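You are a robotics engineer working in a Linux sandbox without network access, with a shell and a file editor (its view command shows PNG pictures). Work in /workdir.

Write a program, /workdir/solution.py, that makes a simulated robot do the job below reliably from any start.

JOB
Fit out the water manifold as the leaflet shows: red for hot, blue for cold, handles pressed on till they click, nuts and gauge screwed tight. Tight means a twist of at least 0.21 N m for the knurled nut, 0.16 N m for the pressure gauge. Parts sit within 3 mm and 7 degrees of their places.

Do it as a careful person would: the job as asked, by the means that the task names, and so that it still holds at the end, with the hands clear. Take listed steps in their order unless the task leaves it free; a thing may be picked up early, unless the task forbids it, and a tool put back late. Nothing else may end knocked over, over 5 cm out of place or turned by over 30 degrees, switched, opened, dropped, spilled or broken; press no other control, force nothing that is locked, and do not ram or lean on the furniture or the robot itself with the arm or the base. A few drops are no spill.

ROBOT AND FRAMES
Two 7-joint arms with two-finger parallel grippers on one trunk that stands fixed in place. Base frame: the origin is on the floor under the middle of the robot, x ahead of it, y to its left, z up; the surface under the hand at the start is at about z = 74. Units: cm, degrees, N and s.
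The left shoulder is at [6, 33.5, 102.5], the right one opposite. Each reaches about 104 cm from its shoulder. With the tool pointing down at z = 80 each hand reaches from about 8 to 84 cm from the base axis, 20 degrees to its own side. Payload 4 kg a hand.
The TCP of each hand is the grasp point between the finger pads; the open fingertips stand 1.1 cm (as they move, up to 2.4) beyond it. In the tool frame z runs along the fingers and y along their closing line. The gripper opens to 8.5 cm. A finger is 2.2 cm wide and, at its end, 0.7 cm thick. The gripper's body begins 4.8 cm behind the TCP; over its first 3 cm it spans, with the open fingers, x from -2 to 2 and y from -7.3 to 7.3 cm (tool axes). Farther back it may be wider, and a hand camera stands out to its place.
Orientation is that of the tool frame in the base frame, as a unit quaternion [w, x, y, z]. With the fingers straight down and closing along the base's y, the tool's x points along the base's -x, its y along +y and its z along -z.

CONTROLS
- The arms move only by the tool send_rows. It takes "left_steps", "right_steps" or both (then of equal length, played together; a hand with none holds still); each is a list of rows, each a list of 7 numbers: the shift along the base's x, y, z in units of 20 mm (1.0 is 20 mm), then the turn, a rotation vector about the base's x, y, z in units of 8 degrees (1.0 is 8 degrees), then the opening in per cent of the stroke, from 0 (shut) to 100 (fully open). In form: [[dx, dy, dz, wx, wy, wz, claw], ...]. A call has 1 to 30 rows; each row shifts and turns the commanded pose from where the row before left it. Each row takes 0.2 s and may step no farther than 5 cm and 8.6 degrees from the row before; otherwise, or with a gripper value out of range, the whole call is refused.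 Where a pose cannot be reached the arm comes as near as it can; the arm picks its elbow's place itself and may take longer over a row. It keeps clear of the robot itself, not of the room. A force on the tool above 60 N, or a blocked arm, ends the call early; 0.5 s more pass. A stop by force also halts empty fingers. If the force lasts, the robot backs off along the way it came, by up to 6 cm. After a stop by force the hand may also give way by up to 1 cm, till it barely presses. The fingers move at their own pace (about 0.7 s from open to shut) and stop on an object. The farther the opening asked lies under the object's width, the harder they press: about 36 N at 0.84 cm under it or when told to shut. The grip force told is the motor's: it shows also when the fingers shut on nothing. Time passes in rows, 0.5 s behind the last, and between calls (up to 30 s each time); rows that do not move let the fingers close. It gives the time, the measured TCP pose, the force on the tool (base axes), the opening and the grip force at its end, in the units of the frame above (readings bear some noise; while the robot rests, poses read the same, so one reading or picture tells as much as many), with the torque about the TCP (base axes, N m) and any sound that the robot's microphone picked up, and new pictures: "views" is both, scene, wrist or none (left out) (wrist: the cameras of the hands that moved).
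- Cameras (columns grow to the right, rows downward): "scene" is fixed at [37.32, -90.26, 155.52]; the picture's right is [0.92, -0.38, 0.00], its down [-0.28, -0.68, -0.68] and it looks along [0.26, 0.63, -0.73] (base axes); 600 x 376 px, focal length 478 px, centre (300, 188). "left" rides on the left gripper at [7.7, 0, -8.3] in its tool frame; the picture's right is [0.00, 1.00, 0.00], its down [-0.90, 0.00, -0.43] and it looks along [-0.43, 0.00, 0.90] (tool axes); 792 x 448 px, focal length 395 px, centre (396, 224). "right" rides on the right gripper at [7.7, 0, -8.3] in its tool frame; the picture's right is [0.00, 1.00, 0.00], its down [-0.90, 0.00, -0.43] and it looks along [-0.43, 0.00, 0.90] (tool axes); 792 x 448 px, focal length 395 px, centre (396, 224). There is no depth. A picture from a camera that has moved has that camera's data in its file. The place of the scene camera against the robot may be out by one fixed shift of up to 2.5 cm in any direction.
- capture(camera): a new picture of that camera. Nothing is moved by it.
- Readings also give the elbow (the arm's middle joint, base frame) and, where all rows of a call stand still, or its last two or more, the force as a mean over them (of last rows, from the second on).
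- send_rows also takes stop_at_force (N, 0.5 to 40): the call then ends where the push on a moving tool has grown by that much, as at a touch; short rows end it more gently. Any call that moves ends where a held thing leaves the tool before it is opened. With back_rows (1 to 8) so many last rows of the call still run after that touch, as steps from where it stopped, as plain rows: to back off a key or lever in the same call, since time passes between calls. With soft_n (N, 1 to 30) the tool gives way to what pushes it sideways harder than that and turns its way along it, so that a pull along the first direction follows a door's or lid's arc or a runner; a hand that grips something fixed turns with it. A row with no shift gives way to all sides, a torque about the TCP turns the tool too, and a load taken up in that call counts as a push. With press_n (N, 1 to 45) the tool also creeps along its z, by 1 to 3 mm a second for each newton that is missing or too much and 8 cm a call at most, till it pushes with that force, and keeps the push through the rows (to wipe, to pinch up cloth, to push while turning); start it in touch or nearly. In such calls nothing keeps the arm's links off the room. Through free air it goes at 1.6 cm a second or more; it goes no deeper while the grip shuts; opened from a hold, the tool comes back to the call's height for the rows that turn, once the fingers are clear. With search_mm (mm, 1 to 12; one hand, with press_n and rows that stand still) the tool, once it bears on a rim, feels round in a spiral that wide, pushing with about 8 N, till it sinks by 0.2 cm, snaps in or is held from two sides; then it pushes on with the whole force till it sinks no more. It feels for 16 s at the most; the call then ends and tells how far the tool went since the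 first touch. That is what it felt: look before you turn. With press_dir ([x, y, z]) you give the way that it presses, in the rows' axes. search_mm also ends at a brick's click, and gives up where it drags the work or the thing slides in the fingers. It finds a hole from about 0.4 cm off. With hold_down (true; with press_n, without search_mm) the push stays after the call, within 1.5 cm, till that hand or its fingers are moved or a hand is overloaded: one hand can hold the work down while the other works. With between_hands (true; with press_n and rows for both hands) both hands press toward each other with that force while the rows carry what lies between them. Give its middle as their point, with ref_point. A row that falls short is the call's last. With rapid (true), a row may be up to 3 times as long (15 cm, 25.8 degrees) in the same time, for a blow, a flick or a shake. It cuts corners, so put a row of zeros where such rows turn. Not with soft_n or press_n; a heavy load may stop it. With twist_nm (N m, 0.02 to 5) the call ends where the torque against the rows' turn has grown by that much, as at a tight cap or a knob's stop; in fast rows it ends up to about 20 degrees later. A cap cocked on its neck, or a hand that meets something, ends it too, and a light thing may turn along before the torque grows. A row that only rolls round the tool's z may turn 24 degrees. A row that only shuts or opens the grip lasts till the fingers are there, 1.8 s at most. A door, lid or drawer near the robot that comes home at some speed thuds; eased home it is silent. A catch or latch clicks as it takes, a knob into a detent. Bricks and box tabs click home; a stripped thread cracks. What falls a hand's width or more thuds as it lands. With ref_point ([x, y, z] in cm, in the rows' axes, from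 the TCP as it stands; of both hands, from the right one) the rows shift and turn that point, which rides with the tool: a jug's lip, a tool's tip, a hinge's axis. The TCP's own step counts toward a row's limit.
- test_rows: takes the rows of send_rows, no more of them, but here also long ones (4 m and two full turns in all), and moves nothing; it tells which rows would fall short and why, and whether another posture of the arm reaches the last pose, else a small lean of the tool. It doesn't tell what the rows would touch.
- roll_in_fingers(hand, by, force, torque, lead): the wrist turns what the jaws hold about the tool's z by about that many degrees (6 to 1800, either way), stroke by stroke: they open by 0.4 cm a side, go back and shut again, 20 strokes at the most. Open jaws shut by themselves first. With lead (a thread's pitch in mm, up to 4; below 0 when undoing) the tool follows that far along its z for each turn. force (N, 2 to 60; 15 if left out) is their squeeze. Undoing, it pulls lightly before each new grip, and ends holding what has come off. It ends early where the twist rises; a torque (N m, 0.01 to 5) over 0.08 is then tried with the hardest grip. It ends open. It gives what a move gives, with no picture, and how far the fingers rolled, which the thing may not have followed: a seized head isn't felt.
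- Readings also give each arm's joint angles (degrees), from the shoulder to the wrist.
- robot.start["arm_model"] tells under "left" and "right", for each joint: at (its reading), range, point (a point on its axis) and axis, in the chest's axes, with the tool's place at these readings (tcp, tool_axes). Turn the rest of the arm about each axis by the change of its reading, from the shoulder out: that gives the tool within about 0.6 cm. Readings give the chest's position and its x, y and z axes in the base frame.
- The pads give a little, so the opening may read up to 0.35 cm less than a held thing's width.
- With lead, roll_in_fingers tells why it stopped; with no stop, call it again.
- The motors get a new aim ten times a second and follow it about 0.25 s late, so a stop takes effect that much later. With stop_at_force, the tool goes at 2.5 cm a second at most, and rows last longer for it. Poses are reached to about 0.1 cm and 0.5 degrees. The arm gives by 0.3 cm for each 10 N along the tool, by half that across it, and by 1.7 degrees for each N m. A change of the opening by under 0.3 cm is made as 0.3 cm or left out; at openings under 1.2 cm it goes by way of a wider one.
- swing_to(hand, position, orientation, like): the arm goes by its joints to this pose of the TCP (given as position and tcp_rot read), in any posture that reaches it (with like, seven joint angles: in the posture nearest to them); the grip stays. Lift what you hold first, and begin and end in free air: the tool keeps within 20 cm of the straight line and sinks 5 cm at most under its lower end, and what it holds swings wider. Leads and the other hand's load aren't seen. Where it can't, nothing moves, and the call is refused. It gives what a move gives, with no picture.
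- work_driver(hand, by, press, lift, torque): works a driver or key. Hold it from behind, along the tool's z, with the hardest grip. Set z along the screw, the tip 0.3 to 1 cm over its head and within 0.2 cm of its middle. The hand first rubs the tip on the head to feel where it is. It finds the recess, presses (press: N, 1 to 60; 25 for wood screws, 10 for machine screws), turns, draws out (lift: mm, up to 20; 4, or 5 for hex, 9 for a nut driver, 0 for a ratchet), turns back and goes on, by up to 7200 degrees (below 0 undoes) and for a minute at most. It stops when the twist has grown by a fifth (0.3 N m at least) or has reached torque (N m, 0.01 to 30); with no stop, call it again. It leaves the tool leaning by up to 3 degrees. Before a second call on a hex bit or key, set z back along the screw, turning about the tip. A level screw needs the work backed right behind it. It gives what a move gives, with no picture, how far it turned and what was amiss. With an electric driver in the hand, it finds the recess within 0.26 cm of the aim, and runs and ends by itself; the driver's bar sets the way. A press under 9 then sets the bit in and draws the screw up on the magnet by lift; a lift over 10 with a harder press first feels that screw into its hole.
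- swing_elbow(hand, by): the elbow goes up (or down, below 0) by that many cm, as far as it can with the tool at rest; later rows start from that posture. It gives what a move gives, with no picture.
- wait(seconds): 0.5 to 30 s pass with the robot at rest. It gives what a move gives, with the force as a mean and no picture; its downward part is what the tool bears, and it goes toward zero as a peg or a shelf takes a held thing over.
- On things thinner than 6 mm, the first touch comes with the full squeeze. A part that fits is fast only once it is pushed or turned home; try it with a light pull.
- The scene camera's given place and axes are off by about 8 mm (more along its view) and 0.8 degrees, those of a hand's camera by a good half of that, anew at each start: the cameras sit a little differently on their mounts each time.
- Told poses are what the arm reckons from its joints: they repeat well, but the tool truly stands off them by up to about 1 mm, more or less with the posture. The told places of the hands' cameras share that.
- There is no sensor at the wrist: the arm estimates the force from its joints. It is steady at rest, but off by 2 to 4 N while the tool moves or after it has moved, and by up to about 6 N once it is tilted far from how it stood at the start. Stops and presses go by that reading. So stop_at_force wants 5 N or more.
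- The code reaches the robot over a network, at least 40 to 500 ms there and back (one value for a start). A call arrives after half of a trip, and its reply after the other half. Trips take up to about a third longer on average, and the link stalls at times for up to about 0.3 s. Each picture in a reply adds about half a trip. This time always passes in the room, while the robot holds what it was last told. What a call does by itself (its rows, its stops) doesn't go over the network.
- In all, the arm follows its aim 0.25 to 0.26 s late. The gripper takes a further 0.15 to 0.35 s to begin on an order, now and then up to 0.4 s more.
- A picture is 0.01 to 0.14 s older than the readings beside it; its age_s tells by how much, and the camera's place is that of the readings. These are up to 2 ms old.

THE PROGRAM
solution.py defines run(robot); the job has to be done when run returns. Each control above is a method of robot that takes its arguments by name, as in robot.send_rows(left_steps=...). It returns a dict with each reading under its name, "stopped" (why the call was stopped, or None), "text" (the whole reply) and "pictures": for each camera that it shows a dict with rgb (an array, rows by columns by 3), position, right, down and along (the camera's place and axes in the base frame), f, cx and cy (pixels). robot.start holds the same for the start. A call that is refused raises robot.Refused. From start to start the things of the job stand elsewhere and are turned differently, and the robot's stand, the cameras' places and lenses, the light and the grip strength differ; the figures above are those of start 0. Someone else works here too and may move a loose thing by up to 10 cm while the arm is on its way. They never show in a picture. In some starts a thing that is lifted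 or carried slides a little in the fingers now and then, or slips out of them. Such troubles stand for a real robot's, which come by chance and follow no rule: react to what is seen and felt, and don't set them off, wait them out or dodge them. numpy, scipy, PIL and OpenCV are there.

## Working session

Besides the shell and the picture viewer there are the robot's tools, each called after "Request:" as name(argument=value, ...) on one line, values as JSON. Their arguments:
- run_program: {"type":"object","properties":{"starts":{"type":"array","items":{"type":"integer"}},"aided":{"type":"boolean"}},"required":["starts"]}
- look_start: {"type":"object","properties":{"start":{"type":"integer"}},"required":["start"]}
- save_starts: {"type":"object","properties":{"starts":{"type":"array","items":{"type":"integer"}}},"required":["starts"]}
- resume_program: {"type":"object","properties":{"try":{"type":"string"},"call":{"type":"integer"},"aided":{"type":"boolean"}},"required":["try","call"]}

Start 0 reads:
time: 0.0
left_position: [51.14, 47.57, 103.72]
left_tcp_rot: [0.0, 0.0, 1.0, 0.0]
left_force: [0.0, 0.0, 0.0]
left_ft_torque: [0.0, 0.0, 0.0]
left_grip_width: 8.52
left_finger_force: 0.0
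left_joint angles: [3.0, 24.9, 33.1, 79.4, -13.6, 79.6, -150.0]
left_elbow: [24.07, 32.69, 140.51]
right_position: [34.82, -48.04, 103.34]
right_tcp_rot: [0.0, 0.001, 1.0, 0.0]
right_force: [0.0, 0.0, 0.0]
right_ft_torque: [0.0, 0.0, 0.0]
right_grip_width: 8.52
right_finger_force: 0.1
right_joint angles: [-2.1, 3.4, 27.6, 105.8, -1.7, 71.1, -150.0]
right_elbow: [8.79, -33.7, 144.49]
chest position: [-0.0, 0.0, 102.47]
chest axes: [[1.0, -0.0002, 0.0], [0.0002, 1.0, 0.0], [0.0, 0.0, 1.0]]
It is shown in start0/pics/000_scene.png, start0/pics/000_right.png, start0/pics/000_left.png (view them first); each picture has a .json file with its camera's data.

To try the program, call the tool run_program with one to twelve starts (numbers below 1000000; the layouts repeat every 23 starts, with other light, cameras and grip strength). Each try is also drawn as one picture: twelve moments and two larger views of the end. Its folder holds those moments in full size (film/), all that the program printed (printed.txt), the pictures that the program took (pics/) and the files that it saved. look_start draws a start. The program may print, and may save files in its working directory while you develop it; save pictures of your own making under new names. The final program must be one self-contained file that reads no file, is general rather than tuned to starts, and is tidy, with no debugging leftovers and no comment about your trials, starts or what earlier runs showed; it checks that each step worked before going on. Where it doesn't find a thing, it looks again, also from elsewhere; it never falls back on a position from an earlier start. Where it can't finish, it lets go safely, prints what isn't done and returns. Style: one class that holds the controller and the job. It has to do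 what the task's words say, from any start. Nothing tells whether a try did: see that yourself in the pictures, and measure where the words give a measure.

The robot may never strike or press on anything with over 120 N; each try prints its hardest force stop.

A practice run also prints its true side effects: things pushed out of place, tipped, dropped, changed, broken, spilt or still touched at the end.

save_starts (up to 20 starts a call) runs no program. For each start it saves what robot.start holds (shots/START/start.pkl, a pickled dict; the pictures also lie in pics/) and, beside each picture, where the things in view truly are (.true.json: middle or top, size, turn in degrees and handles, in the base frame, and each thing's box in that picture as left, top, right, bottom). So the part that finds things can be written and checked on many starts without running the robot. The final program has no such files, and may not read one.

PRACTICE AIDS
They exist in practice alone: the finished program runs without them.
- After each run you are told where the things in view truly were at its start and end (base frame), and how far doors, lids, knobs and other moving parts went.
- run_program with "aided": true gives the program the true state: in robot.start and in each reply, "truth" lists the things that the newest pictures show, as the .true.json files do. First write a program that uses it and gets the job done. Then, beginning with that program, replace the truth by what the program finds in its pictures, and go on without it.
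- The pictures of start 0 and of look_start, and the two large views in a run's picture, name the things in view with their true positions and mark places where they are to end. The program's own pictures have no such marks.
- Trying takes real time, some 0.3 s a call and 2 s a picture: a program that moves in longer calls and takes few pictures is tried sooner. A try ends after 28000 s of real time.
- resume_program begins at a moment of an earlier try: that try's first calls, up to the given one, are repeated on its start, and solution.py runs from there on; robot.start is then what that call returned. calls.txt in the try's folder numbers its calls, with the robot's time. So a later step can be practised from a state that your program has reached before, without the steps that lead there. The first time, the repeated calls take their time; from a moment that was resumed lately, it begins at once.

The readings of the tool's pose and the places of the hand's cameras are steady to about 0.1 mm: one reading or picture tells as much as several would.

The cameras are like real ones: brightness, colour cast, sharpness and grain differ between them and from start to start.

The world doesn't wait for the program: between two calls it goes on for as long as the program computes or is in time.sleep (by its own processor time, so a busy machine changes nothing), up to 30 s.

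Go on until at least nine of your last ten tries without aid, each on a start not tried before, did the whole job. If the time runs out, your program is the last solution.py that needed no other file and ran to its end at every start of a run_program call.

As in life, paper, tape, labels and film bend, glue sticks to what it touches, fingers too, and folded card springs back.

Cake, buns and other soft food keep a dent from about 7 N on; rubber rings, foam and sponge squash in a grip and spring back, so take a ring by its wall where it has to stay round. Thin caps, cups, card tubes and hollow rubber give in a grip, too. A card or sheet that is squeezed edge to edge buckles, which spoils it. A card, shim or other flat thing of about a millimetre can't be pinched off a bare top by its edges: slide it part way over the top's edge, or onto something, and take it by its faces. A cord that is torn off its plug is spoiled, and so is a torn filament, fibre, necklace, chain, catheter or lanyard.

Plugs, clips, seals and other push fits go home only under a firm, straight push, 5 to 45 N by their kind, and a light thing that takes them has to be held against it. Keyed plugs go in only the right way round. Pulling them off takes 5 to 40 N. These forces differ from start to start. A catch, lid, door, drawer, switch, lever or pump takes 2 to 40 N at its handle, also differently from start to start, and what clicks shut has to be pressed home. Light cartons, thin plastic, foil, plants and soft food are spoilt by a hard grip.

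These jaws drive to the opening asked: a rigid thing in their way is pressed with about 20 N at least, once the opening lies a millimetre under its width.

```bash
cd /workdir; ls -laR . | head -50; cat start0/pics/*.json; nproc; free -g; python3 -c "import cv2, scipy, numpy; print(cv2.__version__, scipy.__version__, numpy.__version__)"
```

```text
.:
total 16
drwxr-xr-x  4 agent agent 4096 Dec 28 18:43 .
drwxr-xr-x 22 root  root  4096 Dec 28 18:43 ..
drwxr-xr-x  2 agent agent 4096 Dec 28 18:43 pics
drwxr-xr-x  3 agent agent 4096 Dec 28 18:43 start0

./pics:
total 8
drwxr-xr-x 2 agent agent 4096 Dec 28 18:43 .
drwxr-xr-x 4 agent agent 4096 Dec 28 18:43 ..

./start0:
total 12
drwxr-xr-x 3 agent agent 4096 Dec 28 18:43 .
drwxr-xr-x 4 agent agent 4096 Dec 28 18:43 ..
drwxr-xr-x 2 agent agent 4096 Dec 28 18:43 pics

./start0/pics:
total 1344
drwxr-xr-x 2 agent agent   4096 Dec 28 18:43 .
drwxr-xr-x 3 agent agent   4096 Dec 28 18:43 ..
-rw-r--r-- 1 agent agent    194 Jan  1  1970 000_left.json
-rw-r--r-- 1 agent agent 500523 Jan  1  1970 000_left.png
-rw-r--r-- 1 agent agent    191 Jan  1  1970 000_right.json
-rw-r--r-- 1 agent agent 442719 Jan  1  1970 000_right.png
-rw-r--r-- 1 agent agent    196 Jan  1  1970 000_scene.json
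-rw-r--r-- 1 agent agent 403147 Jan  1  1970 000_scene.png
{"position": [43.41, 47.59, 111.98], "right": [-0.0006, 1.0, 0.0016], "down": [0.9031, -0.0002, 0.4296], "along": [0.4296, 0.0017, -0.9031], "f": 394.8, "cx": 396.0, "cy": 224.0, "age_s": 0.027}{"position": [26.99, -48.05, 111.58], "right": [0.002, 1.0, 0.0016], "down": [0.903, -0.0025, 0.4295], "along": [0.4295, 0.0006, -0.903], "f": 394.8, "cx": 396.0, "cy": 224.0, "age_s": 0.023}{"position": [37.32, -90.26, 155.52], "right": [0.923, -0.3847, 0.0], "down": [-0.2818, -0.6761, -0.6808], "along": [0.2619, 0.6284, -0.7325], "f": 477.7, "cx": 300.0, "cy": 188.0, "age_s": 0.028}2
               total        used        free      shared  buff/cache   available
Mem:               3           0           3           0           0           3
Swap:              0           0           0
4.12.0 1.16.1 2.3.5
```

View /workdir/start0/pics/000_scene.png

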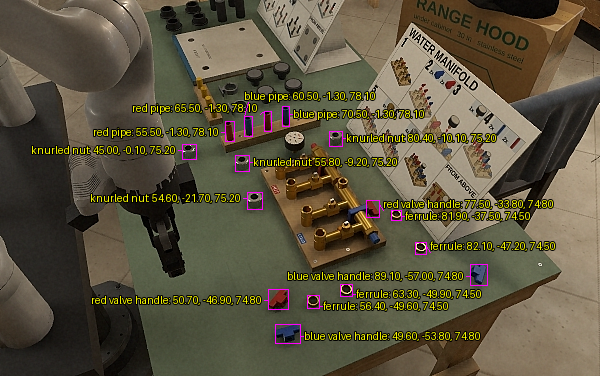

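View /workdir/start0/pics/000_right.png

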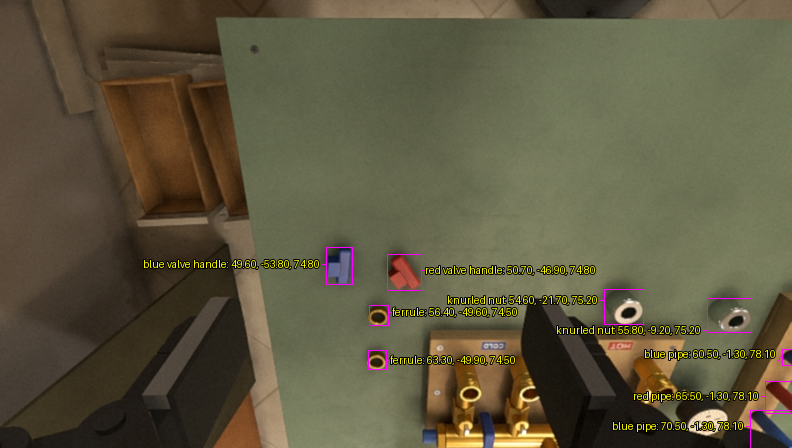

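View /workdir/start0/pics/000_left.png

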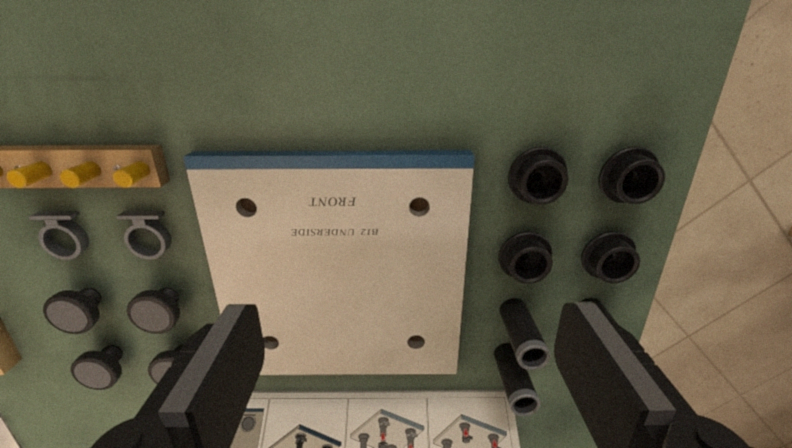

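Request:
save_starts(starts=[0,1,2,3,4,5,6,7,8,9,10,11])

```text
shots/0: start.pkl, pics/000_scene.true.json, pics/000_right.true.json, pics/000_left.true.json
shots/1: start.pkl, pics/000_scene.true.json, pics/000_right.true.json, pics/000_left.true.json
shots/2: start.pkl, pics/000_scene.true.json, pics/000_right.true.json, pics/000_left.true.json
shots/3: start.pkl, pics/000_scene.true.json, pics/000_right.true.json, pics/000_left.true.json
shots/4: start.pkl, pics/000_scene.true.json, pics/000_right.true.json, pics/000_left.true.json
shots/5: start.pkl, pics/000_scene.true.json, pics/000_right.true.json, pics/000_left.true.json
shots/6: start.pkl, pics/000_scene.true.json, pics/000_right.true.json, pics/000_left.true.json
shots/7: start.pkl, pics/000_scene.true.json, pics/000_right.true.json, pics/000_left.true.json
shots/8: start.pkl, pics/000_scene.true.json, pics/000_right.true.json, pics/000_left.true.json
shots/9: start.pkl, pics/000_scene.true.json, pics/000_right.true.json, pics/000_left.true.json
shots/10: start.pkl, pics/000_scene.true.json, pics/000_right.true.json, pics/000_left.true.json
shots/11: start.pkl, pics/000_scene.true.json, pics/000_right.true.json, pics/000_left.true.json
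```

```bash
cd /workdir; ls -R shots/0; cat shots/0/pics/000_scene.true.json; echo; cat shots/0/pics/000_right.true.json | head -c 1500; python3 -c "
import pickle
d=pickle.load(open('shots/0/start.pkl','rb'))
for k,v in d.items():
    if k=='pictures':
        for c,p in v.items(): print(c,{kk:(vv.shape if hasattr(vv,'shape') else vv) for kk,vv in p.items()})
    else: print(k,repr(v))
"
```

```text
shots/0:
pics
start.pkl

shots/0/pics:
000_left.json
000_left.png
000_left.true.json
000_right.json
000_right.png
000_right.true.json
000_scene.json
000_scene.png
000_scene.true.json
{"time_s": 0.0, "things": [{"name": "red pipe", "centre": [55.5, -1.3, 78.1], "size": [1.6, 1.6, 7.0], "yaw": -90.0, "tilt": 0, "foot_top_z": [74.6, 81.6], "box": [225, 121, 234, 141]}, {"name": "ferrule", "centre": [63.3, -49.9, 74.5], "size": [2.1, 2.2, 1.0], "yaw": -122.0, "tilt": 0, "foot_top_z": [74.0, 75.0], "box": [340, 284, 352, 296]}, {"name": "red pipe", "centre": [65.5, -1.3, 78.1], "size": [1.6, 1.6, 7.0], "yaw": -90.0, "tilt": 0, "foot_top_z": [74.6, 81.6], "box": [264, 111, 271, 131]}, {"name": "ferrule", "centre": [82.1, -47.2, 74.5], "size": [2.1, 2.2, 1.0], "yaw": 101.0, "tilt": 0, "foot_top_z": [74.0, 75.0], "box": [415, 242, 426, 254]}, {"name": "blue pipe", "centre": [70.5, -1.3, 78.1], "size": [1.6, 1.6, 7.0], "yaw": -90.0, "tilt": 0, "foot_top_z": [74.6, 81.6], "box": [282, 106, 289, 126]}, {"name": "ferrule", "centre": [81.9, -37.5, 74.5], "size": [2.1, 2.2, 1.0], "yaw": 114.0, "tilt": 0, "foot_top_z": [74.0, 75.0], "box": [391, 210, 401, 220]}, {"name": "blue pipe", "centre": [60.5, -1.3, 78.1], "size": [1.6, 1.6, 7.0], "yaw": -90.0, "tilt": 0, "foot_top_z": [74.6, 81.6], "box": [244, 116, 252, 136]}, {"name": "ferrule", "centre": [56.4, -49.6, 74.5], "size": [2.1, 2.2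, 1.0], "yaw": -40.0, "tilt": 0, "foot_top_z": [74.0, 75.0], "box": [307, 295, 319, 308]}, {"name": "knurled nut", "centre": [45.0, -0.1, 75.2], "size": [3.1, 3.1, 2.4], "yaw": -54.0, "tilt": 0, "foot_top_z": [74.0, 76.4], "box": [182, 144, 196, 159]}, {"name": "red valve handle", "centre": [50.7, -46.9, 74.8], "size": [1.6, 4.4, 2.5], "yaw": 122.0, "tilt": 103, "foot_top_z": [73.7, 75.8], "box": [268, 289, 288, 309]}, {"name": "knurled nut", "centre": [80.4, -10.1, 75.2], "size": [3.1, 3.1, 2.4], "yaw": -111.0, "tilt": 0, "foot_top_z": [74.0, 76.4], "box": [329, 131, 342, 146]}, {"name": "red valve handle", "centre": [77.5, -33.8, 74.8], "size": [1.6, 4.4, 2.5], "yaw": -3.0, "tilt": 103, "foot_top_z": [73.7, 75.8], "box": [366, 200, 379, 217]}, {"name": "knurled nut", "centre": [54.6, -21.7, 75.2], "size": [3.1, 3.1, 2.4], "yaw": -166.0, "tilt": 0, "foot_top_z": [74.0, 76.4], "box": [247, 192, 262, 209]}, {"name": "blue valve handle", "centre": [89.1, -57.0, 74.8], "size": [1.6, 4.4, 2.5], "yaw": -50.0, "tilt": 103, "foot_top_z": [73.7, 75.8], "box": [470, 264, 487, 285]}, {"name": "knurled nut", "centre": [55.8, -9.2, 75.2], "size": [3.1, 3.1, 2.4], "yaw": -121.0, "tilt": 0, "foot_top_z": [74.0, 76.4], "box": [235, 155, 249, 171]}, {"name": "blue valve handle", "centre": [49.6, -53.8, 74.8], "size": [1.6, 4.4, 2.5], "yaw": 83.0, "tilt": 103, "foot_top_z": [73.7, 75.8], "box": [275, 324, 300, 343]}]}
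{"time_s": 0.0, "things": [{"name": "red pipe", "centre": [55.5, -1.3, 78.1], "size": [1.6, 1.6, 7.0], "yaw": -90.0, "tilt": 0, "foot_top_z": [74.6, 81.6]}, {"name": "ferrule", "centre": [63.3, -49.9, 74.5], "size": [2.1, 2.2, 1.0], "yaw": -122.0, "tilt": 0, "foot_top_z": [74.0, 75.0], "box": [368, 350, 386, 369]}, {"name": "red pipe", "centre": [65.5, -1.3, 78.1], "size": [1.6, 1.6, 7.0], "yaw": -90.0, "tilt": 0, "foot_top_z": [74.6, 81.6], "box": [765, 381, 792, 413]}, {"name": "ferrule", "centre": [82.1, -47.2, 74.5], "size": [2.1, 2.2, 1.0], "yaw": 101.0, "tilt": 0, "foot_top_z": [74.0, 75.0]}, {"name": "blue pipe", "centre": [70.5, -1.3, 78.1], "size": [1.6, 1.6, 7.0], "yaw": -90.0, "tilt": 0, "foot_top_z": [74.6, 81.6], "box": [750, 410, 792, 448]}, {"name": "ferrule", "centre": [81.9, -37.5, 74.5], "size": [2.1, 2.2, 1.0], "yaw": 114.0, "tilt": 0, "foot_top_z": [74.0, 75.0]}, {"name": "blue pipe", "centre": [60.5, -1.3, 78.1], "size": [1.6, 1.6, 7.0], "yaw": -90.0, "tilt": 0, "foot_top_z": [74.6, 81.6], "box": [782, 349, 792, 365]}, {"name": "ferrule", "centre": [56.4, -49.6, 74.5], "size": [2.1, 2.2, 1.0], "yaw": -40.0, "tilt": 0, "foot_top_z": [74.0, 75.0], "box": [369, 305, 388, 325]}, {"name": "knurled nut", "centre": [45.0, -0.1, 75.2], "size": [3.1, 3.1, 2.4], "yaw": -54.0, "tilt": 0, "foot_top_z": [74.0, 76.4]}, {"name": "red valve handle", "centre": [50.7, -46.9, 74.8], "size": [1.6, 4.4, 2.5], "yaw": 122.0, "tilt": 103, "foot_top_z": [73.7, 75.8], "box": [387,stopped None
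text 'time: 0.0\nleft_position: [51.14, 47.57, 103.72]\nleft_tcp_rot: [0.0, 0.0, 1.0, 0.0]\nleft_force: [0.0, 0.0, 0.0]\nleft_ft_torque: [0.0, 0.0, 0.0]\nleft_grip_width: 8.52\nleft_finger_force: 0.0\nleft_joint angles: [3.0, 24.9, 33.1, 79.4, -13.6, 79.6, -150.0]\nleft_elbow: [24.07, 32.69, 140.51]\nright_position: [34.82, -48.04, 103.34]\nright_tcp_rot: [0.0, 0.001, 1.0, 0.0]\nright_force: [0.0, 0.0, 0.0]\nright_ft_torque: [0.0, 0.0, 0.0]\nright_grip_width: 8.52\nright_finger_force: 0.1\nright_joint angles: [-2.1, 3.4, 27.6, 105.8, -1.7, 71.1, -150.0]\nright_elbow: [8.79, -33.7, 144.49]\nchest position: [-0.0, 0.0, 102.47]\nchest axes: [[1.0, -0.0002, 0.0], [0.0002, 1.0, 0.0], [0.0, 0.0, 1.0]]'
time 0.0
left_position [51.14, 47.57, 103.72]
left_tcp_rot [0.0, 0.0, 1.0, 0.0]
left_force [0.0, 0.0, 0.0]
left_ft_torque [0.0, 0.0, 0.0]
left_grip_width 8.52
left_finger_force 0.0
left_joint angles [3.0, 24.9, 33.1, 79.4, -13.6, 79.6, -150.0]
left_elbow [24.07, 32.69, 140.51]
right_position [34.82, -48.04, 103.34]
right_tcp_rot [0.0, 0.001, 1.0, 0.0]
right_force [0.0, 0.0, 0.0]
right_ft_torque [0.0, 0.0, 0.0]
right_grip_width 8.52
right_finger_force 0.1
right_joint angles [-2.1, 3.4, 27.6, 105.8, -1.7, 71.1, -150.0]
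right_elbow [8.79, -33.7, 144.49]
chest position [-0.0, 0.0, 102.47]
chest axes [[1.0, -0.0002, 0.0], [0.0002, 1.0, 0.0], [0.0, 0.0, 1.0]]
scene {'position': (3,), 'right': (3,), 'down': (3,), 'along': (3,), 'f': 477.7, 'cx': 300.0, 'cy': 188.0, 'age_s': 0.028, 'rgb': (376, 600, 3)}
right {'position': (3,), 'right': (3,), 'down': (3,), 'along': (3,), 'f': 394.8, 'cx': 396.0, 'cy': 224.0, 'age_s': 0.023, 'rgb': (448, 792, 3)}
left {'position': (3,), 'right': (3,), 'down': (3,), 'along': (3,), 'f': 394.8, 'cx': 396.0, 'cy': 224.0, 'age_s': 0.027, 'rgb': (448, 792, 3)}
arm_model {'left': {'at': [3.04, 24.94, 33.11, 79.37, -13.56, 79.64, -149.98], 'range': [[-175.0, 175.0], [-126.0, 126.0], [-175.0, 175.0], [2.0, 145.0], [-175.0, 175.0], [-117.0, 117.0], [-175.0, 175.0]], 'point': [[6.0, 33.0, -12.84], [6.03, 33.54, 0.0], [14.92, 33.7, 19.08], [24.07, 32.68, 38.01], [42.1, 42.4, 34.11], [51.13, 47.6, 32.2], [51.14, 47.58, 15.46]], 'axis': [[0.0, 0.0, -1.0], [0.0531, 0.9986, 0.0], [0.4211, -0.0224, 0.9067], [-0.4502, 0.8627, 0.2304], [0.8516, 0.4924, -0.1799], [-0.5006, 0.8657, -0.0002], [0.0001, -0.0002, -1.0]], 'slides': [False, False, False, False, False, False, False], 'tcp': [51.14, 47.58, 1.25], 'tool_axes': [[-1.0, -0.0005, -0.0001], [-0.0005, 1.0, -0.0002], [0.0001, -0.0002, -1.0]]}, 'right': {'at': [-2.06, 3.4, 27.56, 105.85, -1.68, 71.13, -150.0], 'range': [[-175.0, 175.0], [-126.0, 126.0], [-175.0, 175.0], [2.0, 145.0], [-175.0, 175.0], [-117.0, 117.0], [-175.0, 175.0]], 'point': [[6.0, -33.0, -12.84], [5.98, -33.54, 0.0], [7.21, -34.22, 21.0], [8.77, -33.71, 41.98], [26.14, -43.05, 35.23], [34.82, -48.07, 31.81], [34.84, -48.05, 15.06]], 'axis': [[0.0, 0.0, 1.0], [0.0359, 0.9994, 0.0], [-0.0593, 0.0021, -0.9982], [0.4934, 0.8694, -0.0274], [-0.8186, 0.4748, 0.3232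], [0.5018, 0.865, 0.0002], [-0.0004, 0.0, 1.0]], 'slides': [False, False, False, False, False, False, False], 'tcp': [34.84, -48.05, 0.86], 'tool_axes': [[-1.0, 0.002, -0.0004], [0.002, 1.0, 0.0], [0.0004, 0.0, -1.0]]}}
```

Request:
save_starts(starts=[12,13,14,15,16,17,18,19,20,21,22])

```text
shots/12: start.pkl, pics/000_scene.true.json, pics/000_right.true.json, pics/000_left.true.json
shots/13: start.pkl, pics/000_scene.true.json, pics/000_right.true.json, pics/000_left.true.json
shots/14: start.pkl, pics/000_scene.true.json, pics/000_right.true.json, pics/000_left.true.json
shots/15: start.pkl, pics/000_scene.true.json, pics/000_right.true.json, pics/000_left.true.json
shots/16: start.pkl, pics/000_scene.true.json, pics/000_right.true.json, pics/000_left.true.json
shots/17: start.pkl, pics/000_scene.true.json, pics/000_right.true.json, pics/000_left.true.json
shots/18: start.pkl, pics/000_scene.true.json, pics/000_right.true.json, pics/000_left.true.json
shots/19: start.pkl, pics/000_scene.true.json, pics/000_right.true.json, pics/000_left.true.json
shots/20: start.pkl, pics/000_scene.true.json, pics/000_right.true.json, pics/000_left.true.json
shots/21: start.pkl, pics/000_scene.true.json, pics/000_right.true.json, pics/000_left.true.json
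shots/22: start.pkl, pics/000_scene.true.json, pics/000_right.true.json, pics/000_left.true.json
```

```bash
cd /workdir; mkdir -p tmp; cat > tmp/mont.py <<'E'
import pickle, numpy as np, cv2
ims=[]
for s in range(23):
    d=pickle.load(open(f'shots/{s}/start.pkl','rb'))
    im=d['pictures']['scene']['rgb'][:,:,::-1].copy()
    cv2.putText(im,str(s),(5,20),0,0.7,(0,255,255),2)
    ims.append(im)
    print(s,d['left_position'],d['right_position'],d['chest position'],d['pictures']['scene']['position'],d['pictures']['scene']['f'],d['pictures']['right']['f'], im.shape)
ims.append(np.zeros_like(ims[0]))
for k in range(4):
    g=ims[k*6:k*6+6]
    cv2.imwrite(f'tmp/m{k}.png',np.vstack([np.hstack(g[0:3]),np.hstack(g[3:6])]))
d=pickle.load(open(f'shots/0/start.pkl','rb'))
im=d['pictures']['scene']['rgb'][:,:,::-1]
cv2.imwrite('tmp/z.png',cv2.resize(im[10:300,200:560],None,fx=4,fy=4,interpolation=cv2.INTER_CUBIC))
E
python3 tmp/mont.py
```

```text
0 [51.14, 47.57, 103.72] [34.82, -48.04, 103.34] [-0.0, 0.0, 102.47] [ 37.32 -90.26 155.52] 477.7 394.8 (376, 600, 3)
1 [54.21, 4.28, 106.05] [43.47, -41.74, 111.26] [-0.0, 0.02, 102.48] [ 33.62 -21.66 178.69] 432.8 394.8 (376, 600, 3)
2 [37.49, -3.3, 101.45] [46.34, -42.14, 107.04] [0.0, 0.02, 102.48] [ 38.43  46.95 140.84] 450.2 394.8 (376, 600, 3)
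3 [48.59, 53.97, 103.2] [45.4, -37.7, 111.05] [-0.0, 0.02, 102.48] [ 14.95 -79.01 141.66] 406.8 394.8 (376, 600, 3)
4 [53.8, 7.72, 103.42] [46.98, -46.99, 106.08] [0.01, -0.0, 102.47] [  3.4  -81.86 187.72] 516.5 394.8 (376, 600, 3)
5 [54.13, 4.94, 108.59] [52.53, -50.35, 103.11] [0.02, -0.01, 102.49] [  27.06 -103.91  177.19] 516.5 394.8 (376, 600, 3)
6 [52.89, 12.45, 103.08] [48.46, -40.39, 104.34] [-0.01, 0.01, 102.48] [ 33.74 -93.66 139.82] 485.2 394.8 (376, 600, 3)
7 [43.52, 14.96, 110.51] [47.7, -26.07, 108.52] [0.0, 0.01, 102.49] [ 31.59 -70.76 156.61] 483.3 394.8 (376, 600, 3)
8 [54.37, -1.29, 109.51] [48.83, -46.77, 108.24] [0.01, -0.02, 102.49] [ 40.94 -97.15 150.13] 496.0 394.8 (376, 600, 3)
9 [44.71, 10.7, 107.64] [39.03, -24.29, 111.4] [-0.01, -0.01, 102.47] [ 24.79 -72.31 147.58] 450.8 394.8 (376, 600, 3)
10 [45.48, 6.63, 110.41] [44.11, -39.64, 111.4] [-0.0, -0.0, 102.49] [  6.76 -90.09 177.11] 516.5 394.8 (376, 600, 3)
11 [54.29, 2.31, 106.01] [41.51, -35.12, 111.24] [-0.02, 0.01, 102.49] [ 25.41 -70.74 149.94] 461.1 394.8 (376, 600, 3)
12 [50.97, 48.34, 102.03] [48.63, -54.52, 103.23] [0.01, -0.02, 102.49] [ 27.79 -96.43 118.78] 503.3 394.8 (376, 600, 3)
13 [47.89, 55.43, 101.92] [45.42, -29.82, 102.49] [0.01, 0.01, 102.47] [ 21.49 -77.95 198.61] 516.5 394.8 (376, 600, 3)
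14 [50.1, 50.63, 105.04] [49.88, -53.2, 102.62] [0.01, 0.0, 102.46] [ 16.32   0.79 188.97] 438.2 394.8 (376, 600, 3)
15 [53.35, 10.32, 100.43] [41.48, -35.25, 109.84] [-0.01, -0.01, 102.47] [ 34.39 -81.16 148.73] 466.8 394.8 (376, 600, 3)
16 [45.57, 6.11, 110.73] [44.73, -41.04, 104.96] [0.0, 0.0, 102.5] [ 20.24 -89.44 141.26] 501.7 394.8 (376, 600, 3)
17 [45.2, 8.12, 105.39] [45.49, -43.21, 104.27] [0.01, 0.01, 102.47] [ 11.96 -85.61 178.73] 516.5 394.8 (376, 600, 3)
18 [44.52, 11.41, 107.59] [47.21, -27.01, 107.73] [-0.02, 0.02, 102.49] [ 28.97 -85.09 138.26] 475.0 394.8 (376, 600, 3)
19 [54.29, -2.37, 106.32] [49.53, -42.81, 102.14] [0.01, 0.0, 102.47] [  5.15 -79.36 135.33] 516.5 394.8 (376, 600, 3)
20 [54.01, 6.06, 110.58] [44.26, -31.51, 109.68] [0.01, 0.01, 102.49] [  2.62  27.71 143.85] 463.1 394.8 (376, 600, 3)
21 [45.12, 9.0, 108.36] [39.16, -24.28, 111.33] [0.0, -0.02, 102.49] [ 24.75  61.25 140.52] 516.5 394.8 (376, 600, 3)
22 [54.27, 2.58, 106.41] [49.54, -43.18, 100.62] [0.01, -0.0, 102.48] [ -9.45 -74.95 139.88] 500.3 394.8 (376, 600, 3)
```

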